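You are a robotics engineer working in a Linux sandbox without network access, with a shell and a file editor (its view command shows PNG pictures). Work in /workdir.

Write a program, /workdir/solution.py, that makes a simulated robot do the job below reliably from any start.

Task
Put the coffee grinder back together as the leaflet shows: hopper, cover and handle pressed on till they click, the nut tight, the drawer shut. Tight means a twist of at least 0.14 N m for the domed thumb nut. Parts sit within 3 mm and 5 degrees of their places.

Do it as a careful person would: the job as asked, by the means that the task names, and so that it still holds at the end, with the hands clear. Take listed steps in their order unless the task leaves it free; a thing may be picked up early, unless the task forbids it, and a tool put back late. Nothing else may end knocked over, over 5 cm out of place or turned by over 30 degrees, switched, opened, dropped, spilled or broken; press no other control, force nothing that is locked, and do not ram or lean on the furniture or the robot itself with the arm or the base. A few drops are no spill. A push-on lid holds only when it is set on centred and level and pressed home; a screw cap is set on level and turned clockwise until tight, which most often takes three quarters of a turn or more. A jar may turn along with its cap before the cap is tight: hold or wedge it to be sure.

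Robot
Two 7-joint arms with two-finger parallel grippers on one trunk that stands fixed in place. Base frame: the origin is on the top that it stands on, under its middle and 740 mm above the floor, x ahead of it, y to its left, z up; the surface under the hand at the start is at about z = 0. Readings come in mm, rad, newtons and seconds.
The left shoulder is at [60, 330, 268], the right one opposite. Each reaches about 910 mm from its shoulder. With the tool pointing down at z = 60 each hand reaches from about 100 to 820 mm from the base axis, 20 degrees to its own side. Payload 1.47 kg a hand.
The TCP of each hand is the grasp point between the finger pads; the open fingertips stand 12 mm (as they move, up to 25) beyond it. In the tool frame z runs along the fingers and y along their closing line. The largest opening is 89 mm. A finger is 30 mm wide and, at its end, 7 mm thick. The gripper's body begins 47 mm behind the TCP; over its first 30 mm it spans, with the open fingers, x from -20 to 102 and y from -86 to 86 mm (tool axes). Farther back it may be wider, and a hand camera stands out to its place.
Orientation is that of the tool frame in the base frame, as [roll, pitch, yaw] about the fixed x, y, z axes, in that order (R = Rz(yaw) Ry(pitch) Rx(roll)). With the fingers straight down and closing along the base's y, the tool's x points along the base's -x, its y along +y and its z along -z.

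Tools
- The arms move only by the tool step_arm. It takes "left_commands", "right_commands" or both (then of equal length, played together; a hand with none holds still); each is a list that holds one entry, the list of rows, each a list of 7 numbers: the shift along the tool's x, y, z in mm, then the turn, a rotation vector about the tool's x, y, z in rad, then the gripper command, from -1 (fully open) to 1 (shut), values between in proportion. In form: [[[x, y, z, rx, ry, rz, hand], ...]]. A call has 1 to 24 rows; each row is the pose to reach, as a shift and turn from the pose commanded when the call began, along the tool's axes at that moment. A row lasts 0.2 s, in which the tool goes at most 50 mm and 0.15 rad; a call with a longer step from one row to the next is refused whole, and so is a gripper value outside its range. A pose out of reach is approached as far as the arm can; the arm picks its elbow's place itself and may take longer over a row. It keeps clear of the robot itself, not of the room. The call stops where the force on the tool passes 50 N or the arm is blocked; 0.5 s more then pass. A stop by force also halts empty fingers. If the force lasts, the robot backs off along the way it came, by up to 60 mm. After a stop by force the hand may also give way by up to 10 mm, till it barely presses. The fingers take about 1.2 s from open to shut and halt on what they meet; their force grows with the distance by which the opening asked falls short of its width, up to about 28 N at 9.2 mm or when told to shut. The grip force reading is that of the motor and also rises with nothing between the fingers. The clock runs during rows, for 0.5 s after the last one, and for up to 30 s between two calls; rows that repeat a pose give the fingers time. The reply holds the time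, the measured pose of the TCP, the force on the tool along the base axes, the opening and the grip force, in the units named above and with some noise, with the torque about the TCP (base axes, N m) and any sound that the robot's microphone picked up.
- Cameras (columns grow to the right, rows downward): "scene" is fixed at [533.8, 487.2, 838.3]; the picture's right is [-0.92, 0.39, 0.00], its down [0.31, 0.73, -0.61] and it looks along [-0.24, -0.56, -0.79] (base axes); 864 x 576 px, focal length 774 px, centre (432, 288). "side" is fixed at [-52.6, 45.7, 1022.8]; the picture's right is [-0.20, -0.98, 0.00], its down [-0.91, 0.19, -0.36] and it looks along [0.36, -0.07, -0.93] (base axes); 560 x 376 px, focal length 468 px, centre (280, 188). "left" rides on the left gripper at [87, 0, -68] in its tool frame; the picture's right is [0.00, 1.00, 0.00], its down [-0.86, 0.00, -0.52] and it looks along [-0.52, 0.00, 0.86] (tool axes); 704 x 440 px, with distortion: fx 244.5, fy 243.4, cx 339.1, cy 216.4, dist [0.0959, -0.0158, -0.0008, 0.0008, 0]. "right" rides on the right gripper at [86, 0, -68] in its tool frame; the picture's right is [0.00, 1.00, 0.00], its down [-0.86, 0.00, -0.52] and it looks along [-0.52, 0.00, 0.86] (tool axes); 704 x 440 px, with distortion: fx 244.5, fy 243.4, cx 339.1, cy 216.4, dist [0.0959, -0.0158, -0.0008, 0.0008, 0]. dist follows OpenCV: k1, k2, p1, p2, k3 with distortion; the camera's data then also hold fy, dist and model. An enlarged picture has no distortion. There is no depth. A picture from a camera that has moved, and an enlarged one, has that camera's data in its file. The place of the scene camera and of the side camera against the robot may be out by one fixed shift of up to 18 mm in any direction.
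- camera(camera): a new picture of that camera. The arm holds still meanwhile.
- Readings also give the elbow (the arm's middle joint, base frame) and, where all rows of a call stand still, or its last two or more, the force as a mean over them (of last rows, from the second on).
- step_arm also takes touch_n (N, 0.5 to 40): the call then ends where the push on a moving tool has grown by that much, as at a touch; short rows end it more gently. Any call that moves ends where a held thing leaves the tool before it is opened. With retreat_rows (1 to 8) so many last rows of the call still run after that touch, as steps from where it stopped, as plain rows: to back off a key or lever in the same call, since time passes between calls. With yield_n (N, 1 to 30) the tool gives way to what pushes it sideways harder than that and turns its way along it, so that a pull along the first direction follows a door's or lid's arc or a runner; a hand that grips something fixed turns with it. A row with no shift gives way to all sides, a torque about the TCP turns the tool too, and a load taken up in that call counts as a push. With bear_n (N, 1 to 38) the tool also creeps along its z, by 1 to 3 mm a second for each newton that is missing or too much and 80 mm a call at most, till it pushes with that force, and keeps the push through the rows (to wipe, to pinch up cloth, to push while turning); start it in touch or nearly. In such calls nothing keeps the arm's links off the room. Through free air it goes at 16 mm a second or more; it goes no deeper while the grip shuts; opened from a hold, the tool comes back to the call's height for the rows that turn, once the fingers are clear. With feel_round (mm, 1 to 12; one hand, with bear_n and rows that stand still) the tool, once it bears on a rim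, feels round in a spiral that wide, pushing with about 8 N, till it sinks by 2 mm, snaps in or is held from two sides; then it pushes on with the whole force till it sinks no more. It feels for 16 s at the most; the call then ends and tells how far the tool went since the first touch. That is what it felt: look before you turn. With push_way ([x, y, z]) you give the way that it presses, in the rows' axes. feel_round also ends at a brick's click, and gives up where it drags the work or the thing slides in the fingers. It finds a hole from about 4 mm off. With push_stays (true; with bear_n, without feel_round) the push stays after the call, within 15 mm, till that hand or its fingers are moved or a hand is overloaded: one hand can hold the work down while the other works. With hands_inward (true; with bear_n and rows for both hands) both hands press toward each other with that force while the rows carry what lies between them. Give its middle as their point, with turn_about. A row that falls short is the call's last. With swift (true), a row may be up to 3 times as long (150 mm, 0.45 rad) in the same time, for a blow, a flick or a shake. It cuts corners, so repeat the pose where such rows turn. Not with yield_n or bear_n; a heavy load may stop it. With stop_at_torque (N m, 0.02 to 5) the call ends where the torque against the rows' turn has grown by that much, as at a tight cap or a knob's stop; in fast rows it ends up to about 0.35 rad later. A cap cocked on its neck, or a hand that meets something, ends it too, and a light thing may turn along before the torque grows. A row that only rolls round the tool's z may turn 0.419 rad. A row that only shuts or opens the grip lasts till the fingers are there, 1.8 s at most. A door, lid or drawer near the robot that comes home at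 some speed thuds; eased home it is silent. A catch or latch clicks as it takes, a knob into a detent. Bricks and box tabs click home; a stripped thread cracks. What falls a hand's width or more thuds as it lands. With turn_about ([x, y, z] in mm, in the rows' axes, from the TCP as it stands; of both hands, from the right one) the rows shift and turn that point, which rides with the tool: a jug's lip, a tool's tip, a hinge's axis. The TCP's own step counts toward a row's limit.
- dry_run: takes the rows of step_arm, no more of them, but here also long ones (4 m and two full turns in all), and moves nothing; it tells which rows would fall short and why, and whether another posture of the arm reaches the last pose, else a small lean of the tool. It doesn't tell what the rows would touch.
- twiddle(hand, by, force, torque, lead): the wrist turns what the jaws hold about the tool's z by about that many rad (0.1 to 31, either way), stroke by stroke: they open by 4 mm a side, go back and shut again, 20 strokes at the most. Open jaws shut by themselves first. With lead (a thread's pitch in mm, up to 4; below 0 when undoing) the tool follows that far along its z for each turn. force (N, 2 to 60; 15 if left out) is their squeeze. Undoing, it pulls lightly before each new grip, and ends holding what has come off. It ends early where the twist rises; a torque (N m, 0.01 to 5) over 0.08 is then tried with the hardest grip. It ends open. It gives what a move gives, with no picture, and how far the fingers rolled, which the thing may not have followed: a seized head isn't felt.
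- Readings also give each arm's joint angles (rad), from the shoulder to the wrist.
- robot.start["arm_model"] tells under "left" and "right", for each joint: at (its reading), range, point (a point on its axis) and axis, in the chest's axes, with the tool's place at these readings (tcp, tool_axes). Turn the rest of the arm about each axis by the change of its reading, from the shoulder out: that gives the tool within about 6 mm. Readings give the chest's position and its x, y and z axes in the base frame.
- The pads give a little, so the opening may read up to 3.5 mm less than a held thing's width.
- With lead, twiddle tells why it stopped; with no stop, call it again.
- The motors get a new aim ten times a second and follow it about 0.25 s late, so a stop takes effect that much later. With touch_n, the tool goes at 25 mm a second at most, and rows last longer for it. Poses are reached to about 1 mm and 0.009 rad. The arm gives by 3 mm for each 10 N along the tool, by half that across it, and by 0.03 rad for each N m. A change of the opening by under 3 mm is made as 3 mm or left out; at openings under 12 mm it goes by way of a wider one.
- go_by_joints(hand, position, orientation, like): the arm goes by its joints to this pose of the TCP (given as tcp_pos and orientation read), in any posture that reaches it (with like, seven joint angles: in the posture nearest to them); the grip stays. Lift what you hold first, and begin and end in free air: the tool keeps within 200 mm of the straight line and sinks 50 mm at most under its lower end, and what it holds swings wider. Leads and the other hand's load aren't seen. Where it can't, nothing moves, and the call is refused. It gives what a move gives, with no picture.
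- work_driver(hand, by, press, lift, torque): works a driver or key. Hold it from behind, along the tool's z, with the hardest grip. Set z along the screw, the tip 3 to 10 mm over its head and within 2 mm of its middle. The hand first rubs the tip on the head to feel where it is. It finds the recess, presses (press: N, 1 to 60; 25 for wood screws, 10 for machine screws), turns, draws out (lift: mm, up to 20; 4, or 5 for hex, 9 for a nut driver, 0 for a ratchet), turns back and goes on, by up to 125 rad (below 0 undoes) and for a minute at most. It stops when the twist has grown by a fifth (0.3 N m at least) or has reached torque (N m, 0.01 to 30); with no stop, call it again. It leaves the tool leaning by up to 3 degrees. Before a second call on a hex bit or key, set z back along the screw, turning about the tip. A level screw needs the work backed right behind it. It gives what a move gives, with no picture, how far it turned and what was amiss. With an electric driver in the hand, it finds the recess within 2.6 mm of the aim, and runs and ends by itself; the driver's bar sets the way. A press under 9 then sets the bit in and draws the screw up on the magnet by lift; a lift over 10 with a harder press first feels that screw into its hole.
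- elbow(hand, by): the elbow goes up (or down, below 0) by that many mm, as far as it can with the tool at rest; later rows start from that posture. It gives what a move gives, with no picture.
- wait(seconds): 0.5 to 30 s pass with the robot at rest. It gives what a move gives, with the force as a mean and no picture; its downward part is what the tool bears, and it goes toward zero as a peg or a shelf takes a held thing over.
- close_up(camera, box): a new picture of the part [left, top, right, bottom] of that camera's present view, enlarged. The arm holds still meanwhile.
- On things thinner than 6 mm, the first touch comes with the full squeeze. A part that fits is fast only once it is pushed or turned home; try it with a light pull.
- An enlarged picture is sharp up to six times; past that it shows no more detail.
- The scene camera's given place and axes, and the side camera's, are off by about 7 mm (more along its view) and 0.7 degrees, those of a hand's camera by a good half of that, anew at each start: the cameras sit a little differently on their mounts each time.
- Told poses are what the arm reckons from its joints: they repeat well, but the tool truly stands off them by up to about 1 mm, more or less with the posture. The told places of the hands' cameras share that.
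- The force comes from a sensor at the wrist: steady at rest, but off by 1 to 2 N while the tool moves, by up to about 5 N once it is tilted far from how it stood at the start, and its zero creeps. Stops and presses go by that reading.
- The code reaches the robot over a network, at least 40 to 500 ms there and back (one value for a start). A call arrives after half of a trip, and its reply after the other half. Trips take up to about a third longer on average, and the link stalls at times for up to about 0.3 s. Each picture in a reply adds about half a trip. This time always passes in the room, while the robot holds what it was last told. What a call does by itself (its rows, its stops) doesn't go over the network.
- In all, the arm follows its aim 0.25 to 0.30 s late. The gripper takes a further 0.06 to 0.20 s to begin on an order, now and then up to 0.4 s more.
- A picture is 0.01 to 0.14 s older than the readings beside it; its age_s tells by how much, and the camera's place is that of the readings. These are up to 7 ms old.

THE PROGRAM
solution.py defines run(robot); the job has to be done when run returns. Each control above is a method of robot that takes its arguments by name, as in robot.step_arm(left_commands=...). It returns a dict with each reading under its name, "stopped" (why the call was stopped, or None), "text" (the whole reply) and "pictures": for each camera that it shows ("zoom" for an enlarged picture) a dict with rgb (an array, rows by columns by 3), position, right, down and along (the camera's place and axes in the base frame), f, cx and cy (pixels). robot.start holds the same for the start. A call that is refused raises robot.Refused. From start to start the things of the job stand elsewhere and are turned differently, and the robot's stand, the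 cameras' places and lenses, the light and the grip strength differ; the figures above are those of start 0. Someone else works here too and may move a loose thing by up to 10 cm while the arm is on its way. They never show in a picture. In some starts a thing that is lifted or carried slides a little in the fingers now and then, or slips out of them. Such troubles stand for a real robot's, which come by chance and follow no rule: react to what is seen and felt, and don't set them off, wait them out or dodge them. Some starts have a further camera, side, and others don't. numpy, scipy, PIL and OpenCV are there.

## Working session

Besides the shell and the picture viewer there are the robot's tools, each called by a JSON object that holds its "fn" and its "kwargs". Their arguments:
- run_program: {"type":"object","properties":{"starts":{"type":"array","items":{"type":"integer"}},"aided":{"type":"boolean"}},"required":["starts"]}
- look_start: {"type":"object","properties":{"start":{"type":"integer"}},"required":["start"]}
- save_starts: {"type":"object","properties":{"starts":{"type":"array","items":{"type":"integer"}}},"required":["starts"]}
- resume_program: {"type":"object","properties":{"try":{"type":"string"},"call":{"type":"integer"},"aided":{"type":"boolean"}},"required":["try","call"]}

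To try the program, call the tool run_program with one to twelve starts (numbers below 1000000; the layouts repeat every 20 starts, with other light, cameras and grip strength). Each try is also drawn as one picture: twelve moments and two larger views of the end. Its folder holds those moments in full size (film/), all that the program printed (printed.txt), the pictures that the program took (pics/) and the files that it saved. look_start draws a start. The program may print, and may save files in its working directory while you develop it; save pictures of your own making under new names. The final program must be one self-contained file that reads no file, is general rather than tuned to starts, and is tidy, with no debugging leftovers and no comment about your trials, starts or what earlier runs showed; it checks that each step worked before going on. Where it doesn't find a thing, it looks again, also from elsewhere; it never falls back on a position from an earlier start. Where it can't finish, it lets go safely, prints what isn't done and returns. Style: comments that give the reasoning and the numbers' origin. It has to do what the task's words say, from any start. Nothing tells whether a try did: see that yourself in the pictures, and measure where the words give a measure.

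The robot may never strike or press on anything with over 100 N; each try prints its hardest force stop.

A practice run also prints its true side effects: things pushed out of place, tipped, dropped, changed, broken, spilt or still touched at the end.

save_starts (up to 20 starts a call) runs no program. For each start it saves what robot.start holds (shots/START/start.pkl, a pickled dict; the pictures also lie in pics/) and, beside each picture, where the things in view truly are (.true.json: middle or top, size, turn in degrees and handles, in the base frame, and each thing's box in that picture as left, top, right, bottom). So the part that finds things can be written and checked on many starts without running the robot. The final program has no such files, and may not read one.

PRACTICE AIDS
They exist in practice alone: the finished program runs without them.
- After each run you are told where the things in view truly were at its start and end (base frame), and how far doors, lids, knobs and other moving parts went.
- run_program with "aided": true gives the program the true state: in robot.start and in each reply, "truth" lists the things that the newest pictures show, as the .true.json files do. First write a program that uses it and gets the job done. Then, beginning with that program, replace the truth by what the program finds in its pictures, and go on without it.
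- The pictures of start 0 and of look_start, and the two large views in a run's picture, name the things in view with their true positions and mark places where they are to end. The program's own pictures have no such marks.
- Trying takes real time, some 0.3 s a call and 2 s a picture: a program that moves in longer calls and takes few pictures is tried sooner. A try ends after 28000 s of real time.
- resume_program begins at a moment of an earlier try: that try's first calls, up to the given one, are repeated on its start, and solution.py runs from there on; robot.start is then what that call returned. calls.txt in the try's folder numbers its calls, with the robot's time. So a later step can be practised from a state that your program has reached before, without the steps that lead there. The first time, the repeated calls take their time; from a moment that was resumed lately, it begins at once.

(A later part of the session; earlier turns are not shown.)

```bash
cd /workdir; cat dev/p5_parts.py dev/p2_parts.py; cat dev/t35.py; cat dev/b.sh dev/dtail.py dev/mockall.sh
```

```text
# ============================================================================
# How the parts can be gripped, how they can lie, and where they belong
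# ============================================================================

class Pinch:
    """Where the pads can close on a part: the middle of the contact, the closing line, the width
    there, and how far below the middle (above it, if negative) the pads may reach to suit its seat.
    Those with a cost of 5 or more are makeshifts, good enough only to move the part."""

    def __init__(self, point, closing, width, past, cost=0.0, leans=np.arange(-15, 16) * 0.2):
        self.point, self.closing = np.array(point, float), np.array(closing, float)
        self.width, self.past, self.cost, self.leans = width, past, cost, leans

    def axes(self, lean):
        """The tool's orientation in the part's frame, leaning about the closing line."""
        T, along = np.eye(4), -Z if abs(self.closing[2]) < 0.5 else X
        T[:3, :3] = np.column_stack([np.cross(self.closing, along), self.closing, along])
        return T @ turn(lean * Y)


class Grip:
    """The tool's pose in a part's frame when it is shut on a pinch. The contact lies as far inside
    the pads (30 mm wide) as the pinch, the ground (height mm down), the part's own points
    and those of things nearby allow. These get a margin, as their places are less well known."""

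    ACROSS, FROM_TIP = np.arange(-14, 14.5, 0.5)[:, None], np.arange(0.5, 13.1, 0.25)

    def __init__(self, pinch, lean, down, height, own, nearby):
        T = pinch.axes(lean)
        inside = np.minimum(self.FROM_TIP, (15 - np.abs(self.ACROSS)) / 1.5) - 0.01 * np.abs(self.ACROSS)
        for way, most in ((down, height - 0.7), (-Z * np.sign(pinch.past), abs(pinch.past))):
            x, y, z = way @ T[:3, :3]
            if z > -0.1:
                corner = 15 * abs(x) + abs(y) * (pinch.width / 2 + 7)
                inside = inside * (corner - self.ACROSS * x + self.FROM_TIP * z <= most)
        for points, margin in ((own, 0), (nearby, 2.5)):
            x, y, z = ((points - pinch.point) @ T[:3, :3]).T
            swept = (np.abs(np.abs(y) - pinch.width / 2 - 7) < 5 + margin) & (np.abs(x) < 34) & (z < 15)
            depth = np.where(np.abs(x[swept] + self.ACROSS) < 16 + margin, z[swept], 20)
            inside = inside * (self.FROM_TIP <= depth.min(1, keepdims=True, initial=20) - 1)
        i, j = np.unravel_index(inside.argmax(), inside.shape)
        self.pose = shift(pinch.point) @ T @ shift(-self.ACROSS[i, 0], 0, self.FROM_TIP[j] - tip_z(pinch.width))
        self.width, self.gap, self.makeshift = pinch.width, min(pinch.width + 16, WIDEST), pinch.cost >= 5
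        self.lean = math.acos(np.clip(-T[2, 2], -1, 1))
        slant = math.acos(np.clip(down @ T[:3, 2], -1, 1))
        self.cost = pinch.cost + 2 * slant + 2 * self.lean + 2 / max(inside[i, j], 1e-6)


def round_pinches(height, width, past, cost=0.0):
    return [Pinch(height * Z, way, width, past, cost) for way in circle(24) @ turn(math.pi / 24 * Z)[:3, :3]]


def flat_pinches(point, way, width, past, cost=0.0):
    return [Pinch(point, s * way, width, past, cost) for s in (1, -1)]


def tipped(*degrees):
    return [(math.sin(math.radians(d)), 0, -math.cos(math.radians(d))) for d in degrees]


class Part:
    """rests: the directions in its own frame that can point down as it lies (from its outline and
    centre of mass), the handiest first. home: its place from the housing, as the leaflet shows."""

    def __init__(self, shape, pinches, rests, home, round=True):
        self.shape, self.pinches, self.home, self.round = shape, pinches, home, round
        self.rests = [np.array(down) / norm(down) for down in rests]

    def stance(self, rest, grip):
        """Its pose on this rest, over the origin, or None if the grip can't set it down like that.
        Where a fingertip reaches the ground first, the part may be let go up to 5 mm above it."""
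        side = np.cross(Z, grip.pose[:3, 1])
        downs = [rest[2] * Z + s * rest[0] * side for s in (1, -1)] if self.round else [rest]
        down = max(downs, key=lambda d: d @ grip.pose[:3, 2])
        if down @ grip.pose[:3, 2] < 0.5:
            return None
        T = turn(swing(down, -Z)) @ shift(-self.shape.middle)
        T = shift(-apply(T, self.shape.cloud)[:, 2].min() * Z) @ T
        short = max(0.5 - hand_points(T @ grip.pose, grip.width)[:, 2].min(), 0)
        return shift(short * Z) @ T if short < 5 else None


CRANK_WAY = turn(-math.pi / 2 * Z)  # the leaflet shows the crank on the drawer's right
SPINDLE_TIP = 152.3

# In the order of size, in which they are searched for.
PARTS = {
    # The hopper is too wide for the jaws; a pad's corner fits the inside of its rim.
    "hopper": Part(HOPPER, [Pinch(44.5 * way + 39 * Z, s * way, 3.1, 4.4, 0, (0.5, -0.5, 0.8, -0.8))
                            for way in circle(24) for s in (1, -1)] + round_pinches(4.75, 61.4, -4, 4),
                   tipped(0, 65, 180), shift(0, 0, 95)),
    # Let go at 50 degrees, an overturned cover settles on its underside.
    "cover": Part(COVER, round_pinches(31, 25, 5) + round_pinches(2.6, 84.6, -2, 6),
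                  tipped(0, 50, 140, 180), shift(0, 0, 131)),
    # Where there is no room to span the drawer, it is first moved by one of its walls.
    "drawer": Part(DRAWER, flat_pinches((20, 0, 22), Y, 69, 13) + flat_pinches((40, 0, 22), Y, 69, 13, 2)
                   + flat_pinches((20, 0, 17.5), Z, 35, 50, 5) + flat_pinches((90.85, 0, 24), X, 4.3, 13, 5)
                   + flat_pinches((40, 32.65, 24), Y, 3.7, 13, 5) + flat_pinches((40, -32.65, 24), Y, 3.7, 13, 5),
                   [-Z, X, (0.06, 1, 0), (0.06, -1, 0), (0.03, 0, 1)], shift(-52, 0, 10), round=False),
    "spindle": Part(SPINDLE, round_pinches(116, 7.9, 12) + round_pinches(70, 7.9, 12, 3),
                    tipped(94), shift(0, 0, 53) @ CRANK_WAY),
    "ring": Part(RING, round_pinches(27, 52.2, 2.5) + round_pinches(27, 52.2, 15, 3) + round_pinches(9, 41, 50, 5),
                 tipped(0, 74, 180), shift(0, 0, 73)),
    # Pinched along its length, at an upper corner of its hub, a crank on its side can be stood up.
    "crank": Part(CRANK, flat_pinches((0, 0, 7), Y, 20.2, 5) + flat_pinches((30, 0, 3.5), Y, 12, 2.8, 1.5)
                  + flat_pinches((0, 0, 11.5), X, 20.2, 11, 3) + flat_pinches((CRANK_PIN, 0, 18), X, 5.8, 50, 7)
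                  + flat_pinches((0, 6.8, 11), X, 20.2, 10.3, 5) + flat_pinches((0, -6.8, 11), X, 20.2, 10.3, 5)
                  + flat_pinches((0, 0, 7.1), Z, 14.2, 50, 5) + flat_pinches((30, 0, 3.5), Z, 7, 50, 5),
                  [-Z, (0.06, 1, 0), (0.06, -1, 0), (-0.12, 0, 1)], shift(0, 0, 180.2) @ CRANK_WAY, round=False),
    "collar": Part(COLLAR, round_pinches(4.1, 29.7, 3.1), tipped(0, 90), shift(0, 0, 168)),
    "handle": Part(HANDLE, round_pinches(23, 29, 10), tipped(0, 76, 116, 168),
                   CRANK_WAY @ shift(CRANK_PIN, 0, 187.2)),
    "washer": Part(WASHER, round_pinches(2, 22.1, 1.3), tipped(0), shift(0, 0, 176.2)),
    "nut": Part(NUT, round_pinches(6, 21.6, 4), tipped(0, 90, 115, 174), shift(0, 0, 194.4)),
}

# ----------------------------------------------------------------------------
# The grinder's parts, measured in enlarged pictures. Each has its origin in
# the middle of its underside, z up as it is built in.
# ----------------------------------------------------------------------------

# The drawer's opening faces -x.
HOUSING = Shape([Box((-61.6, 61.6), (-61.6, 61.6), (0, 9.4)), Box((-59, 59), (-59, 59), (85.1, 95)),
                 Box((-52, 52), (36.6, 52), (9.4, 85.1)), Box((-52, 52), (-52, -36.6), (9.4, 85.1)),
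                 Box((-52, 52), (-36.6, 36.6), (45, 85.1)), Box((44, 52), (-36.6, 36.6), (9.4, 45))],
                step=4, marks=[ring_mark(21.2, 95)])
# It slides in along +x; the origin lies under the back of its front panel.
DRAWER = Shape([Box((0, 93), (-34.5, 34.5), (0.4, 4.6)), Box((88.7, 93), (-34.5, 34.5), (0.4, 34.7)),
                Box((0, 93), (30.8, 34.5), (0.4, 34.7)), Box((0, 93), (-34.5, -30.8), (0.4, 34.7)),
                Box((-5.7, 0), (-39.4, 39.4), (0, 38.4)),
                Lathe([(0, 0), (5, 0), (7.9, 11), (7.9, 14), (5, 17.7), (0, 17.7)],
                      shift(-5.7, 0, 18.5) @ turn(-math.pi / 2 * Y))],
               step=3, marks=[[(0, 30.8, 4.6), (88.7, 30.8, 4.6), (88.7, -30.8, 4.6), (0, -30.8, 4.6)]])
RING = Shape([Lathe([(14.7, 0), (19.4, 0), (20.5, 2), (20.5, 22), (26.1, 22), (26.1, 32), (18.6, 32),
                     (14.7, 27.6)])])
SPINDLE = Shape([Lathe([(0, 0), (2.5, 0), (2.5, 8), (8, 8), (13.5, 20), (6, 50), (3.95, 50), (3.95, 128.8),
                        (0, 128.8)]),
                 Box((-2.75, 2.75), (-2.75, 2.75), (128.8, 141)),
                 Lathe([(0, 141), (2.45, 141), (2.45, 151), (1.6, 152.3), (0, 152.3)])], step=1.5)
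HOPPER = Shape([Lathe([(28, 0), (30.7, 0), (30.7, 9.5), (39.9, 20.5), (45.4, 33.2), (46.1, 34), (46.1, 43.1),
                       (43, 43.1), (43, 35), (37.2, 21.7), (28, 10.6)])], step=3)
COVER = Shape([Lathe([(4.5, 0), (42.3, 0), (42.3, 5.3), (46.3, 5.3), (41.8, 12), (29.8, 19.5), (13.3, 23.9),
                      (12.1, 37), (4.5, 37)])], step=2.5)
COLLAR = Shape([Lathe([(4.5, 0), (14.85, 0), (14.85, 8.2), (4.5, 8.2)])], step=1.2)
WASHER = Shape([Lathe([(4.8, 0), (11.05, 0), (11.05, 4), (4.8, 4)])], step=1.2)
# The origin lies under the square hole; the arm runs along +x to the handle's pin.
CRANK_PIN = 76.3
CRANK = Shape([Box((-10.1, 10.1), (-10.1, 10.1), (0, 14.2)), Box((10.1, 84.3), (-6, 6), (0, 7)),
               Lathe([(0, 7), (2.9, 7), (2.9, 22.5), (1.9, 24), (0, 24)], shift(CRANK_PIN, 0, 0))],
              step=1.5, marks=[square_mark(3.13, 14.2), square_mark(3.13, 0)])
NUT = Shape([Lathe([(2.6, 0), (10.8, 0), (10.8, 11.9), (7.9, 18.1), (0, 19), (0, 12), (2.6, 12)])], step=1.2)
HANDLE = Shape([Lathe([(3, 0), (9, 0), (14, 19), (14.5, 25), (11, 32), (0, 34.3), (0, 17), (3, 17)])],
               step=1.5)

# What is fixed to the work board, from the housing's place: the battens round the housing, the
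# spindle's holder, and the rests for the crank, the washer and the collar.
BATTENS = [Box(*sides, (0, 6.3)) for s in (1, -1) for sides in itertools.permutations([(63 * s, 73.2 * s), (-45, 45)])]
HOLDER = 55, -125
FIXTURES = Shape(BATTENS + [Lathe([(14.7, 0), (19.5, 0), (19.5, 31), (14.7, 31)], shift(*HOLDER, 0))]
                 + [Box((-59, -35), (y - 4, y + 4), (0, 8)) for y in (-125, -195)]
                 + [Box((-10.5, 0.5), (-205, -185), (0, 8)), Box((47.5, 62.5), (-207, -183), (0, 6))], step=3)

# ----------------------------------------------------------------------------
# The gripper in its tool frame, from the data sheet and from side views
# ----------------------------------------------------------------------------

WIDEST = 89.0
PALM = [Box((-26, 26), (-52, 52), (-90, -47)), Box((-40, 38), (-53, 53), (-185, -90)),
        Box((-64, -38), (-19, 19), (-119, -78)),                # the box on its back
        Box((68, 104), (-14, 14), (-88, -48)), Box((30, 80), (-8, 8), (-124, -82))]  # camera, strut


def tip_z(gap):
    """How far the fingertips stand beyond the TCP: they ride on links of 55 mm."""
    return math.sqrt(55 ** 2 - (gap / 2 - 8.6) ** 2) - 30


def fingers(gap):
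    """Boxes round the two pads, then round their backs and links."""
    y, z = gap / 2, tip_z(gap)
    one = [(15, y, y + 6.5, z - 38, z), (9, y + 6, y + 13, z - 40, z - 7),
           (15, min(y + 2, 18), y + 17, -47, z - 35), (8, y + 10, y + 30, -70, z - 42),
           (8, y + 30, y + 52 - 10 * gap / WIDEST, -80, z - 55)]
    return [Box((-x, x), (s * y0, s * y1), (z0, z1)) for x, y0, y1, z0, z1 in one for s in (1, -1)]

"""regrip planning from every rest: t35.py part..."""
exec(open('/workdir/dev/dv.py').read())
ORDER=['drawer','ring','spindle','hopper','cover','collar','washer','crank','nut','handle']
EXTRA={'nut':tipped(161)}
class Done(Exception): pass
def noisy(T,name,rng):
    m=apply(T,PARTS[name].shape.middle)
    if tilt_of(T)<0.05: return shift(*rng.normal(0,1,2),0)@T
    return shift(*rng.normal(0,1.5,2),rng.normal(0,0.4))@about(m,rng.normal(0,[0.015,0.015,0.06]))@T
for name in sys.argv[2:]:
    part=PARTS[name]
    for r,down in enumerate(part.rests[1:]+[np.array(e) for e in EXTRA.get(name,[])]):
        for yaw in (0.3,3.4,5.0):
            rng=np.random.default_rng(r); job=jobfrom(sys.argv[1]+'/ck_0.pkl'); t=time.process_time()
            for k in ORDER[:ORDER.index(name)]: job.note(k,job.home(k))
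            for k in ORDER[ORDER.index(name)+1:]:
                if k in job.things and k!='spindle' and norm(job.pose(k)[:2,3]-job.room.bench[:2,3]-(-135,-70))<130: del job.things[k]
            T=turn(yaw*Z)@turn(swing(down,-Z))@shift(-part.shape.middle); T=job.room.bench@shift(-135,-70,-apply(T,part.shape.cloud)[:,2].min())@T
            job.note(name,noisy(T,name,rng)); path=[]
            def pick(n,g): path.append(f'l{g.lean:.1f}c{g.cost:.0f}')
            def put(goal): path.append(f'->t{math.degrees(tilt_of(goal)):.0f}'); job.note(name,noisy(goal,name,rng))
            def trav(T): raise Done
            job.pick=pick; job.put_down=put; job.locate=lambda n:None; job.see_spindle=lambda:None; job.hand.travel=trav; job.hand.load=(part.shape,np.eye(4))
            job.move_aside=lambda n,g=None: Handling.move_aside(job,n,g)
            step=dict(zip(ORDER,[s for _,s in job.steps()[1:]]))[name]
            try: step(); res='?'
            except Done: res='ok'
            except Trouble as e: res='FAIL '+str(e)
            print(name,f't{math.degrees(tilt_of(T)):.0f}',down.round(1),'yaw',yaw,res,*path,f'{time.process_time()-t:.0f}s',flush=True)
#!/bin/bash
# b.sh [resume-checkpoint|-] [last step]
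cd /workdir; r=${1:--}; [ "$r" = - ] && r=None || r="'$r'"
(cat dev/p[1-7]*.py dev/dtail.py; echo "RESUME=$r; LAST=${2:-99}") > solution.py; python3 -m pyflakes solution.py 2>/dev/null; python3 -c "exec(open('solution.py').read())"


# ---- dev only
import pickle, time, os, sys, traceback
np.set_printoptions(suppress=True,precision=2,linewidth=200)
def desc(T): return f"{T[:3,3].round(1)} y{math.degrees(yaw_of(T)):.1f} t{math.degrees(tilt_of(T)):.1f}"
BYNAME={n:p.shape for n,p in PARTS.items()}; BYNAME.update(fixtures=FIXTURES,housing=HOUSING,runway=Job.RUNWAY)
NAME={id(s):n for n,s in BYNAME.items()}
TRUE={'grounds drawer':'drawer','burr ring':'ring','burr spindle':'spindle','knurled collar':'collar','fibre washer':'washer','grinder crank':'crank','bean hopper':'hopper','hopper cover':'cover','domed thumb nut':'nut','crank handle':'handle','grinder housing':'housing'}
def packed(v): return dict(scale=v.scale,jpg=cv2.imencode('.jpg',v.rgb,[1,97])[1],focal=v.focal,centre=v.centre,tool=v.tool,gap=2*(v.fingers[0].lo[1]+2),told=v.mount.told,true=v.mount.true)
def draw(view,items,w=520,gamma=0.75):
    im=np.ascontiguousarray(view.rgb[:,:,::-1]); im=(255*(im/255.)**gamma).astype(np.uint8)
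    k=w/im.shape[1]; im=cv2.resize(im,None,fx=k,fy=k,interpolation=cv2.INTER_AREA)
    for n,(shape,T) in enumerate(items):
        P,_=shape.edges(apply(inv(T),view.camera[:3,3])); P=apply(T,P); P=P[view.shows(P)]
        for u in (view.project(P)+0.5)*k-0.5: cv2.circle(im,(int(u[0]*8),int(u[1]*8)),7,[(0,255,0),(255,0,255),(255,255,0)][n%3],-1,cv2.LINE_AA,3)
    return im
G=dict(n=0,t=0,truth={},t0=time.time(),job=None,views=[],show=0)
_print=print
def print(*a,**k):
    _print(*a,**k)
    if any(isinstance(e,Exception) and not isinstance(e,Trouble) for e in a): traceback.print_exc(file=sys.stdout)
def log(*a): print(f"[{G['n']} {G['t']:.0f}s]",*a,flush=True)
class Proxy:
    def __init__(s,robot,start): s._r=robot; s.start=start; s.Refused=robot.Refused
    def __getattr__(s,k):
        f=getattr(s._r,k)
        def g(**kw):
            try: r=f(**kw)
            except s.Refused as e: log('REFUSED',k,str(e)[:200]); raise
            G['n']+=1; G['t']=r.get('time',G['t']); G.setdefault('s0',G['t']); real=time.time()-G['t0']
            if real>5400 or (real>900 and real>3.5*(G['t']-G['s0'])): log('TOO SLOW',real); raise SystemExit
            for t in r.get('truth') or []:
                if t['name'] in TRUE: G['truth'][TRUE[t['name']]]=(G['n'],t)
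            if r.get('heard'): log('HEARD',r['heard'])
            if r.get('stopped') and 'as much as was asked' not in r['stopped']: log('STOP',k,r['stopped'][:160])
            if k=='twiddle': log('twiddle',r.get('fingers rolled'),r.get('strokes'),r['left_tcp_pos'],r['left_ft_force'],r['left_torque'],r['left_finger_gap'],r['left_joint angles'][6],'R',r['right_ft_force'],'')
            if k=='twiddle': peek(s)
            return r
        return g
def peek(robot):
    if 'truth' in robot.start or G['truth']:
        robot.camera(camera='scene'); log('  peek',' | '.join(n+' '+tr(n)[5:] for n in('housing','hopper','cover','spindle','crank','nut','handle')))
def tr(name):
    if name in G['truth'] and G['truth'][name][0]>G['n']-12:
        t=G['truth'][name][1]; return f"TRUE {t['centre']} y{t.get('yaw')} t{t.get('tilt',0)}"
    return ''
_fit=fit
def fit(shape,T,views,freedom,reach,others=(),finest=3.0):
    M=_fit(shape,T,views,freedom,reach,others,finest); T2,s=M.pose,M.support; who=sys._getframe(1).f_code.co_name
    if who=='fit_freely': who=sys._getframe(2).f_code.co_name
    if who not in('matches','<genexpr>'):
        n=NAME[id(shape)]; d=apply(T2,shape.middle)-apply(T,shape.middle)
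        log(' fit',who,n,f'{s:.2f} e{M.evidence:.0f}',apply(T2,shape.middle).round(1),f'y{math.degrees(yaw_of(T2)):.1f} t{math.degrees(tilt_of(T2)):.1f}','moved',d.round(1),f'{math.degrees(norm(rotvec(inv(T)@T2))):.1f}deg',tr(n))
        if views and (who!='calibrate' or reach==14) and who!='levelled':
            G['show']+=1; cv2.imwrite(f"show_{G['n']:04d}_{G['show']:03d}_{n}.jpg",np.hstack([draw(v,[(shape,T2)]) for v in views[:3]]))
            pickle.dump(dict(views=[packed(v) for v in views],name=n,T=T,T2=T2,freedom=freedom,reach=reach,others=[(NAME[id(s)],P) for s,P in others],bench=G['job'].room.bench),open(f"show_{G['n']:04d}_{G['show']:03d}_{n}.pkl",'wb'))
    return M
def hook(cls,name,before=None,after=None):
    f=getattr(cls,name)
    def g(self,*a,**k):
        if before: before(self,*a,**k)
        r=f(self,*a,**k)
        if after: after(self,r,*a,**k)
        return r
    setattr(cls,name,g)
hook(Handling,'matches',after=lambda s,r,sv,n,th: log(' matches',n,th,' '.join(f'({m.support:.2f} e{m.evidence:.0f} {apply(m.pose,PARTS[n].shape.middle).round()} t{math.degrees(tilt_of(m.pose)):.0f})' for m in r[:3])))
hook(Handling,'survey',after=lambda s,r,c: pickle.dump(dict(views=[packed(v) for v in r.views],centres=c,others={n:P for n,(_,P) in s.things.items()},bench=s.room.bench),open(f"survey_{G['n']:04d}.pkl",'wb')))
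hook(Handling,'pick',before=lambda s,n,g: log('pick',n,f'lean {g.lean:.2f} cost {g.cost:.1f} gap {g.gap:.0f} w {g.width}',g.pose[:3,3]),after=lambda s,r,n,g: log(' gap',s.hand.gap))
hook(Handling,'put_down',before=lambda s,g: log('put_down',desc(g)))
hook(Handling,'check_load',after=lambda s,r: log(' load',desc(s.held[1].pose@s.hand.load[1]),s.hand.gap,tr(s.held[0])))
hook(Handling,'feed',after=lambda s,r,a,b,*x,**k: log(' fed',s.held[0],((s.hand.T@s.hand.load[1])[:3,3]-b[:3,3]).round(1)))
hook(Hand,'random_route',after=lambda s,r,*a: log(' random route',s.side,r and len(r)))
hook(Hand,'resting_force',after=lambda s,r: log('  force',s.T[:3,3].round(1),r))
hook(Hand,'line',after=lambda s,r,*a,**k: k.get('rest')==2 and log('  push',s.T[:3,3].round(1),s.force))
hook(Job,'calibrate',after=lambda s,r: log('mount',desc(inv(s.hand.mount.told)@s.hand.mount.true)))
hook(Job,'see_spindle',after=lambda s,r: log('spindle tip',s.spindle_tip()-s.on_axis(205.3),desc(s.pose('spindle')),tr('spindle')))
hook(Job,'free_crank',after=lambda s,r: peek(s.robot))
hook(Job,'press',after=lambda s,r,*a,**k: peek(s.robot))
hook(Job,'aim_crank',after=lambda s,r,*a: peek(s.robot))
hook(Job,'pinch_handle',after=lambda s,r,*a: peek(s.robot))
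hook(Hand,'set_gap',after=lambda s,r,g,give_way=None: give_way and log('  pinch',g,s.gap,s.T[:3,3].round(1),s.T[:3,1],s.force,s.robot.wait(seconds=0.5)['left_grip_force']))
def save(job,tag):
    job.robot.wait(seconds=0.5); h=job.hand
    pickle.dump(dict(start=job.robot.start,call=G['n'],things={n:(NAME[id(s)],T) for n,(s,T) in job.things.items()},bench=job.room.bench,true=h.mount.true,asked=(h.asked_gap,job.helper.asked_gap),
        extra={k:v for k,v in job.__dict__.items() if k in('last_seen','handle_clicked','seated')},clicks=job.room.clicks),open(f'ck_{tag}.pkl','wb'))
    log('CHECKPOINT',tag,f"real {time.time()-G['t0']:.0f} cpu {time.process_time():.0f}")
def restore(robot,path):
    d=pickle.load(open('/workdir/runs/'+path,'rb')); G['n']=d['call']
    job=Job(Proxy(robot,d['start'])); h=job.hand; h.read(robot.start); job.helper.read(robot.start)
    job.things.update({n:(BYNAME[s],T) for n,(s,T) in d['things'].items()}); job.room.bench=d['bench']
    h.mount.true=d['true']; h.asked_gap,job.helper.asked_gap=d['asked']; job.__dict__.update(d['extra']); job.seated=set(d['extra'].get('seated') or d['extra'].get('built_in',set())|{'spindle'}); job.room.clicks=d.get('clicks',len(d['extra'].get('clicked',())))
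    return job
def run(robot):
    job=G['job']=restore(robot,RESUME) if RESUME else Job(Proxy(robot,robot.start))
    first=int(RESUME.split('ck_')[1][:-4])+1 if RESUME else 0
    for i,(name,step) in enumerate(job.steps()):
        if first<=i<=LAST:
            log('=====',name)
            if not job.attempt(step): log('NOT DONE',name); return
            save(job,i)
    log('FINISHED')
#!/bin/bash
cd /workdir; export OMP_NUM_THREADS=1 OPENBLAS_NUM_THREADS=1
echo "$@" | tr ' ' '\n' | xargs -P2 -I{} sh -c 'python3 dev/mock.py {} > mock/{}.txt 2>&1'
for n in "$@"; do grep -v " ok cpu\|^   pick" mock/$n.txt | cut -c1-220; done
```

```bash
cd /workdir; cat dev/p4_motion.py
```

```text
# ============================================================================
# The arm, the room that it moves in, and its motions
# ============================================================================

DOWN = np.diag([-1.0, 1.0, -1.0, 1.0])  # fingers straight down, closing along y
BOARD_TOP = 10.0
LINK_RADIUS = 68
PALM_CLOUD = np.vstack([b.surface(14) for b in PALM])


class Trouble(Exception):
    """A step did not go as planned."""


class Knock(Trouble):
    """The arm met something where it expected free air."""


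class NoRoom(Trouble):
    """The arm can't get to where it should."""


def easiest(options, cost):
    least, best = min([(math.inf, None)] + [(cost(option), option) for option in options], key=lambda pair: pair[0])
    if least == math.inf:
        raise NoRoom("there is no room for the hand")
    return best


class Chain:
    """One arm's kinematics, from the arm model in the start's readings."""

    def __init__(self, start, side):
        model = start["arm_model"][side]
        chest = shift(start["chest position"])
        chest[:3, :3] = np.array(start["chest axes"]).T
        self.at, self.range = np.array(model["at"]), np.array(model["range"])
        self.points = apply(chest, model["point"])
        self.axes = np.array(model["axis"]) @ chest[:3, :3].T
        self.axes /= norm(self.axes)[:, None]
        tool = shift(model["tcp"])
        tool[:3, :3] = Rotation.from_matrix(np.array(model["tool_axes"]).T).as_matrix()
        self.tool = chest @ tool
        self.mirror = 1 if side == "right" else -1

    def forward(self, q):
        """The tool's pose, and a point on and the direction of each joint's axis."""
        R, p = np.eye(3), np.zeros(3)
        points, axes = np.empty((7, 3)), np.empty((7, 3))
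        for i, angle in enumerate(q - self.at):
            points[i], axes[i] = R @ self.points[i] + p, R @ self.axes[i]
            R = R @ cv2.Rodrigues(self.axes[i] * angle)[0]
            p = points[i] - R @ self.points[i]
        T = shift(p)
        T[:3, :3] = R
        return T @ self.tool, points, axes

    def solve(self, T, seed=None):
        """Joint angles with the elbow up, as the arm itself holds it, or None. Poses near a
        stretched arm, a straight wrist or the end of the last joint's range count as out of reach."""
        reach = T[:3, 3] - 247 * T[:3, 2] - self.points[1]
        if norm(reach) > 730:
            return None
        if seed is None:
            seed = np.array([self.mirror * math.atan2(reach[1], reach[0]), 0.3, 0.15, 1.6, 0, 1.3, 0])
            seed[6] = self.mirror * yaw_of(inv(self.forward(seed)[0]) @ T)
        q = np.array(seed, float)
        for _ in range(30):
            now, points, axes = self.forward(q)
            error = np.r_[T[:3, 3] - now[:3, 3], 200 * rotvec(T @ inv(now)), 100 * (0.15 - q[2])]
            if norm(error) < 0.5:
                q[6] = wrap(q[6])
                ok = 0.6 < q[3] < 3.08 and 0.2 < q[5] < 2.75 and abs(q[6]) < 2.85 and abs(q[4]) < 2.7
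                return q if ok else None
            J = np.vstack([np.cross(axes, now[:3, 3] - points).T, 200 * axes.T, 100 * np.eye(7)[2]])
            step = np.linalg.solve(J.T @ J + 30 * np.eye(7), J.T @ error)
            q += step * min(1, 0.5 / np.abs(step).max())
        return None

    def links(self, q):
        """Centres of balls of LINK_RADIUS that hold the upper arm (the first three), the elbow, the
        forearm and the wrist (the last three). The forearm bulges outward at both its ends."""
        T, points, axes = self.forward(q)
        elbow, wrist, bend = points[3], points[4], points[6] - 97 * T[:3, 2]
        outward, middle = -self.mirror * axes[3], wrist - self.mirror * 200 * axes[4]
        return np.vstack([points[1] + np.outer((0.35, 0.6, 0.85), points[2] - points[1]),
                          elbow - 25 * outward, elbow + 60 * outward, spaced(elbow + 60 * outward, middle, 55),
                          spaced(middle, wrist - self.mirror * 35 * axes[5], 45), wrist, bend, (bend + points[6]) / 2])


def joint_line(a, b, step):
    """Joint angles from a to b, so close that no joint moves the hand by more than step mm."""
    n = math.ceil(max(np.abs(b - a) * [700, 700, 400, 500, 250, 250, 110]) / step + 1e-6)
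    return [a + (b - a) * (i + 1) / n for i in range(n)]


def hand_points(tool, gap):
    return apply(tool, np.vstack([PALM_CLOUD] + [b.corners() for b in fingers(gap)]))


class Room:
    """What is known to be where. The furniture is given from the housing, which is wedged on
    its work board; all sizes are measured in the pictures and rounded outward."""

    BOARD = Box((-205, 95), (-235, 235), (-10, 0))
    BOARD_LINES = Shape([BOARD] + BATTENS, step=6)
    BOARD_EDGE = np.vstack([spaced(a, b, 2) for a, b in BOARD.lines() if a[2] == b[2] == 0])
    FURNITURE = [Box((-262, 400), (-425, -380), (-800, 960)),  # the bench's side wall
                 Box((285, 400), (-425, 650), (-10, 960)),     # its back wall
                 Box((-355, 400), (-425, 650), (945, 1050)),   # its roof
                 Box((-45, 200), (330, 560), (-10, 115)),      # laundry on its left end
                 Box((-350, -70), (-450, -410), (420, 715)),   # the towel behind the side wall
                 Box((-675, 0), (-440, -410), (690, 1500)),    # the towel's rail and its hanger
                 Box((-1500, -850), (-1500, 650), (0, 1500)),  # the rest of the yard is left alone
                 Box((-1500, 400), (-1500, -820), (0, 1500))]
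    LEAFLET_FOOT, LEAFLET_SLOPE = 108.0, 0.70                  # x of its foot, and dx/dz
    # The robot's own camera post and feet, in the base frame.
    POST = [Box((-150, 100), (-45, 45), (0, 130)), Box((-150, 55), (-35, 35), (0, 900))]
    FEET = [Box((-10, 130), (260, 400), (0, 330)), Box((-10, 130), (-400, -260), (0, 330))]

    def __init__(self):
        self.bench = None  # the housing's place, without its slight turn
        self.things = {}   # name: (shape, pose)
        self.unseen = []   # the (shape, pose) of a part that is being searched for, as last known
        self.clicks = 0    # push fits that were heard to snap in, less those heard to pop out

    def listen(self, reply):
        heard = str(reply.get("heard"))
        self.clicks += heard.count("snap") + heard.count("click") - heard.count("pop")

    def ground(self, P):
        """The height of the board or of the bench's top under each point."""
        q = P[..., :2] - self.bench[:2, 3]
        on = np.all((q > self.BOARD.lo[:2]) & (q < self.BOARD.hi[:2]), -1)
        return self.bench[2, 3] - np.where(on, 0, BOARD_TOP)

    def to_furniture(self, P, clear_of_feet=slice(None)):
        distances = [box.distance(P) for box in self.POST] + [box.distance(P[clear_of_feet]) for box in self.FEET]
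        if self.bench is None:
            # Till the bench's place is known, the hand keeps to the space in front of the robot.
            distances += [620 - P[:, 0], 330 + P[:, 1]]
        else:
            q = apply(inv(self.bench), P)
            distances += [box.distance(q) for box in self.FURNITURE]
            leaflet = self.LEAFLET_FOOT + self.LEAFLET_SLOPE * (q[:, 2] + BOARD_TOP) - q[:, 0]
            distances.append(np.max([leaflet / math.hypot(1, self.LEAFLET_SLOPE), q[:, 1] - 190, -385 - q[:, 1]], 0))
        return min(d.min() for d in distances)

    def to_ground(self, P):
        if self.bench is None:
            return P[:, 2].min() - 150
        q = apply(inv(self.bench), P)
        return min(self.BOARD.distance(q).min(), q[:, 2].min() + BOARD_TOP)

    def fixed(self):
        """The (shape, pose)s whose long straight edges might be taken for a loose part's."""
        return [self.things["housing"], (self.BOARD_LINES, self.bench)]

    def others(self, *names):
        return [thing for name, thing in self.things.items() if name not in names]


class Obstacles:
    """The room with some things and the other arm in it, ready for many questions of distance."""

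    def __init__(self, room, things, other_hand=None):
        self.room = room
        far = np.array([[0, 0, -1e4]])
        clouds = [far] + [apply(T, shape.cloud) for shape, T in things]
        self.other_arm = self.other_hand = far
        if other_hand:
            self.other_arm = other_hand.chain.links(other_hand.q)
            self.other_hand = hand_points(other_hand.T, other_hand.gap)[::4]
            clouds.append(apply(other_hand.T, np.vstack([b.surface(8) for b in PALM + fingers(other_hand.gap)])))
        self.cloud = np.vstack(clouds)
        self.tree = cKDTree(self.cloud)

    def to_solids(self, P):
        """The distance of some points from the furniture and from the other arm."""
        return min(self.room.to_furniture(P), norm(P[:, None] - self.other_arm).min() - LINK_RADIUS)

    def to_things(self, tool, boxes):
        """The distance (up to 30) from boxes in the tool frame to the things."""
        P = apply(inv(tool), self.cloud)
        P = P[np.all((P > (-94, -120, -215)) & (P < (134, 120, 55)), 1)]
        least = 30
        for box in boxes:
            near = P[np.all((P > box.lo - least) & (P < box.hi + least), 1)]
            if len(near):
                least = min(least, box.distance(near).min())
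        return least

    def to_hand(self, tool, gap):
        return min(self.to_things(tool, fingers(gap) + PALM), self.to_solids(hand_points(tool, gap)[::2]))

    def to_load(self, P):
        return min(self.tree.query(P, distance_upper_bound=50)[0].min(), self.to_solids(P[::4]), 50)

    def to_links(self, centres):
        """The robot itself refuses to bring an arm within some 55 mm of the other hand."""
        return min(self.tree.query(centres, distance_upper_bound=120)[0].min(),
                   self.room.to_furniture(centres, slice(3, None)),
                   norm(centres[:, None] - self.other_hand).min() - 60,
                   norm(centres[:, None] - self.other_arm).min() - LINK_RADIUS) - LINK_RADIUS


class Hand:
    """One hand. Rows are reckoned from the measured pose, so that errors don't add up."""

    def __init__(self, robot, side, room):
        self.robot, self.side, self.room = robot, side, room
        self.chain = Chain(robot.start, side)
        self.other = None
        self.asked_gap = WIDEST
        self.load = None  # the shape that it holds, and its pose in the tool frame
        self.read(robot.start)
        self.mount = Mount(inv(self.T) @ frame_of(robot.start["pictures"][side]))

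    def obstacles(self, *skip):
        return Obstacles(self.room, self.room.others(*skip) + self.room.unseen, self.other)

    # ---- Motions along given lines

    def read(self, reply):
        self.T = shift(reply[self.side + "_tcp_pos"])
        self.T[:3, :3] = Rotation.from_euler("xyz", reply[self.side + "_orientation"]).as_matrix()
        self.q = np.array(reply[self.side + "_joint angles"])
        self.gap = reply[self.side + "_finger_gap"]
        self.force = np.array(reply[self.side + "_ft_force"])
        self.room.listen(reply)
        return reply

    def stopped(self, reply):
        """Takes in a reply, and tells why the move was stopped. A part that is lost is trouble."""
        why = self.read(reply)["stopped"]
        if why and "left the tool" in why and self.load:
            self.load = None
            raise Trouble("it slipped out of the fingers")
        return why

    def play(self, poses, touch=None, give_way=None):
        """Runs through the poses. With touch (N), tells whether such a push ended the move."""
        options = {key: n for key, n in (("touch_n", touch), ("yield_n", give_way)) if n}
        grip = float(np.clip(1 - 2 * self.asked_gap / WIDEST, -1, 1))
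        base = self.T
        for i in range(0, len(poses), 24):
            steps = [inv(base) @ T for T in poses[i:i + 24]]
            rows = [[*map(float, T[:3, 3]), *map(float, rotvec(T)), grip] for T in steps]
            why = self.stopped(self.robot.step_arm(**{self.side + "_commands": [rows]}, **options))
            base = base @ steps[-1]
            if why and "left the tool" in why:
                return self.line(poses[-1], 10, touch=touch)
            if why and not touch:
                raise (Knock if "force" in why else Trouble)(why)
            if why:
                return True
        return False

    def line(self, T, step=30.0, rest=1, touch=None):
        n = math.ceil(max(norm(T[:3, 3] - self.T[:3, 3]) / step, norm(rotvec(inv(self.T) @ T)) / 0.12, 1))
        return self.play([between(self.T, T, (i + 1) / n) for i in range(n)] + [T] * rest, touch)

    def settle(self, T, step=10.0):
        """The arm stops up to 1 mm off its aim; small further moves take that out."""
        for _ in range(4):
            if norm(self.T[:3, 3] - T[:3, 3]) < 0.25 and norm(rotvec(inv(self.T) @ T)) < 0.004:
                break
            self.line(T, step)

    def set_gap(self, gap, give_way=None):
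        self.asked_gap = float(np.clip(gap, 0, WIDEST))
        self.play([self.T] * (8 if give_way else 1), give_way=give_way)
        self.play([self.T] * 2)

    def resting_force(self):
        self.stopped(self.robot.wait(seconds=0.5))
        return self.force

    # ---- Motions through free air

    def clearance(self, obstacles, q):
        """How far the arm and its load are from things and furniture, and from the ground."""
        T = self.chain.forward(q)[0]
        near = min(obstacles.to_hand(T, self.gap), obstacles.to_links(self.chain.links(q)))
        low = self.room.to_ground(hand_points(T, self.gap))
        if self.load:
            points = apply(T @ self.load[1], self.load[0].cloud[::3])
            near, low = min(near, obstacles.to_load(points)), min(low, self.room.to_ground(points))
        return np.array([near, low])

    def strain(self, tool, gap, obstacles, least=1.5):
        """A cost for bent joints and lack of room at a pose; infinite if it can't be taken."""
        q = self.chain.solve(tool)
        if q is None or self.room.to_ground(hand_points(tool, gap)) < 0.3:
            return math.inf
        room = min(obstacles.to_hand(tool, gap), obstacles.to_links(self.chain.links(q)))
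        return 0.15 * abs(q[6]) + abs(q[4]) + 6 / (room + 1) if room > least else math.inf

    @staticmethod
    def needed(q, margin, ends):
        """Near the ends of a way, the arm needs only as much room as the ends have."""
        return np.min([margin] + [room - 1.5 + 30 * np.abs(q - end).max() for end, room in ends], 0)

    def route(self, goal, obstacles):
        """Joint angles along a way to the goal that keeps clear of everything: straight in joint
        space if that will do, else over higher places at its ends or nearer the shoulder."""
        start = self.chain.solve(self.T, self.q)
        if start is None or np.abs(start - self.q).max() > 0.7:
            return None

        def above(q):
            T = self.chain.forward(q)[0]
            inward = (self.chain.points[1] - T[:3, 3]) * [1, 1, 0]
            yield q
            for up, back in ((50, 0), (110, 0), (60, 60), (180, 0), (130, 70), (250, 0),
                             (220, 110), (120, 170), (230, 230)):
                via = self.chain.solve(shift(up * Z + back * inward / norm(inward)) @ T, q)
                if via is not None and abs(via[6] - q[6]) < 2:
                    yield via

        known = {}

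        def clear(a, b, margin):
            key = a.tobytes(), b.tobytes(), margin
            if key not in known:
                steps = joint_line(a, b, 16)
                known[key] = all(np.all(self.clearance(obstacles, q) >= self.needed(q, margin, ends))
                                 for q in steps[2::4] + steps[::4] + steps[1::2])
            return known[key]

        ends = [(q, self.clearance(obstacles, q)) for q in (start, goal)]
        ways = [(start, a, b, goal) for a, b in itertools.product(above(start), above(goal))]
        ways.sort(key=lambda way: sum(len(joint_line(a, b, 5)) for a, b in zip(way, way[1:])))
        # Loose parts may be moved unseen, so ways that pass above all of them come first.
        for margin in ((22, 65), (10, 30)):
            for way in ways:
                legs = [(a, b) for a, b in zip(way, way[1:]) if a is not b]
                if all(clear(a, b, margin) for a, b in legs):
                    return [q for a, b in legs for q in joint_line(a, b, 450)]
        return None

    def random_route(self, goal, obstacles):
        """A way found by growing random trees from both ends till they meet, then cut short.
        The wrist and the hand also keep clear of their own upper arm."""
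        rng = np.random.default_rng(0)
        weight = np.array([5, 5, 3, 4, 2, 2, 0.7])

        def room(q):
            T, links = self.chain.forward(q)[0], self.chain.links(q)
            wrist = np.vstack([links[-3:], apply(T, [-30 * Z, -110 * Z])])
            return np.r_[self.clearance(obstacles, q), links[:, 2].min() - LINK_RADIUS,
                         norm(wrist[:, None] - links[:4]).min() - 2 * LINK_RADIUS]

        def advance(a, b):
            for q in joint_line(a, b, 22):
                if np.any(room(q) < self.needed(q, (20, 65, 80, 20), ends)):
                    return a, False
                a = q
            return b, True

        def grow(tree, aim, most):
            nearest = int(norm((np.array([q for q, _ in tree]) - aim) * weight).argmin())
            a = tree[nearest][0]
            q, there = advance(a, a + (aim - a) * min(1, most / (norm((aim - a) * weight) + 1e-9)))
            if q is not a:
                tree.append((q, nearest))
            return there

        def branch(tree):
            i = len(tree) - 1
            while i is not None:
                q, i = tree[i]
                yield q

        ends = [(q, room(q)) for q in (self.q, goal)]
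        trees = [[(q, None)] for q, _ in ends]
        low, high = self.chain.range.T + [[0.12], [-0.12]]
        for attempt in range(2000):
            one, other = trees[::1 if attempt % 2 else -1]
            aim = self.q + rng.random() * (goal - self.q) + 0.8 * rng.standard_normal(7)
            grow(one, np.clip(aim, low, high), 3)
            if grow(other, one[-1][0], math.inf):
                way = list(branch(trees[0]))[::-1] + list(branch(trees[1]))[1:]
                for _ in range(60):
                    i, j = sorted(rng.integers(len(way), size=2))
                    if j > i + 1 and advance(way[i], way[j])[1]:
                        del way[i + 1:j]
                return [q for a, b in zip(way, way[1:]) for q in joint_line(a, b, 300)]
        return None

    def by_joints(self, q):
        T = self.chain.forward(q)[0]
        angles = Rotation.from_matrix(T[:3, :3]).as_euler("xyz")
        return self.stopped(self.robot.go_by_joints(
            hand=self.side, position=T[:3, 3].tolist(), orientation=angles.tolist(), like=q.tolist()))

    def swing_to(self, q):
        """One leg by the joints. Where the robot refuses that, rows follow the same way.
        A blocked arm goes back the way it came, so that it doesn't stay leaning on anything."""
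        came_from = self.q
        try:
            why = self.by_joints(q)
        except self.robot.Refused:
            poses = [self.T]
            for via in joint_line(self.q, q, 25):
                pose = self.chain.forward(via)[0]
                n = math.ceil(max(norm(pose[:3, 3] - poses[-1][:3, 3]) / 45,
                                  norm(rotvec(inv(pose) @ poses[-1])) / 0.14, 1))
                poses += [between(poses[-1], pose, (i + 1) / n) for i in range(n)]
            self.play(poses[1:] + [poses[-1]])
            return
        if why and "blocked" in why:
            self.by_joints(came_from)
        if why:
            raise (Knock if "force" in why or "blocked" in why else Trouble)(why)

    def travel(self, T):
        """Goes to a pose through free air."""
        goal, obstacles = self.chain.solve(T), self.obstacles()
        if goal is None or self.clearance(obstacles, goal).min() < 0:
            raise NoRoom("there is no room for the hand")
        way = self.route(goal, obstacles) or self.random_route(goal, obstacles)
        if not way:
            raise NoRoom("there is no free way for the arm")
        for q in way:
            self.swing_to(q)
        if 2 < norm(self.T[:3, 3] - T[:3, 3]) < 40 and self.line(T, 5, touch=8):
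            raise Knock("the hand met something on its way")
        if norm(self.T[:3, 3] - T[:3, 3]) > 6:
            raise NoRoom("the arm fell short")

    def park(self):
        """The hand waits high up, pointing forward and down, with its camera on top."""
        wrist = shift(280, -280 * self.chain.mirror, 800)
        self.travel(wrist @ turn(-1.1 * Y) @ turn(math.pi * Z) @ DOWN @ shift(0, 0, 247))

    # ---- The hand's camera

    def look(self, point, half):
        """An enlarged picture of what lies within half mm of a point."""
        lens = self.robot.start["pictures"][self.side]
        p = apply(inv(self.T @ self.mount.true), point)
        p[2] = max(p[2], 30)
        size = np.array(lens["rgb"].shape[1::-1])
        # Past six times an enlarged picture gains no detail.
        box = size / 2 * np.clip(half * lens["f"] * norm(p) / p[2] ** 2 / (size[1] / 2), 1 / 6, 1)
        centre = np.clip(p[:2] / p[2] * lens["f"] + (lens["cx"], lens["cy"]), box, size - box)
        reply = self.robot.close_up(camera=self.side, box=[int(v) for v in (*centre - box, *centre + box)])
        self.room.listen(reply)
        return View(reply["pictures"]["zoom"], self.mount, self.gap, point)

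    def look_round(self, point, half, distance, count, steep=0.0, hidden_by=()):
        """Pictures of a point from several sides, with the point above the fingers in each. They
        are taken from at least this steeply above (sine), and past the things that could hide it."""
        options, obstacles = [], self.obstacles()
        targets = point + np.vstack([np.zeros(3), 0.25 * half * circle(6)])
        for yaw, (lean, off), far in itertools.product(
                np.arange(12) * math.pi / 6, ((0.5, 0.08), (0.25, 0.08), (0, 0.08), (0, 0.35), (-0.25, 0.08),
                                              (-0.25, 0.35), (-0.5, 0.35)), (1, 1.4)):
            T = turn(yaw * Z) @ DOWN @ turn(lean * Y)
            camera = T @ self.mount.true
            back = camera[:3, :3] @ (math.sin(off) * Y - math.cos(off) * Z)
            eye = point + far * distance * back
            T[:3, 3] = eye - camera[:3, 3]
            q = self.chain.solve(T) if back[2] > steep else None
            if q is not None:
                hidden = np.any([np.zeros(len(targets))] + [shape.hides(apply(inv(P), targets), apply(inv(P), eye))
                                                            for shape, P in hidden_by], 0)
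                options.append((10 * hidden.mean() + 6 * (far - 1), T, q, back))
        views, ways = [], []

        def cost(option):
            own, _, q, back = option
            alike = max([0] + [back @ way - 0.65 for way in ways])
            return own + 20 * alike + 0.5 * norm((q - self.q) * [2, 2, 0, 2, 1, 1, 0.6])

        while options and len(views) < count:
            options.sort(key=cost)
            _, T, q, back = options.pop(0)
            if np.all(self.clearance(obstacles, q) > (16, 50)):
                try:
                    self.travel(T)
                except NoRoom:
                    continue
                views.append(self.look(point, half))
                ways.append(back)
        return views
```

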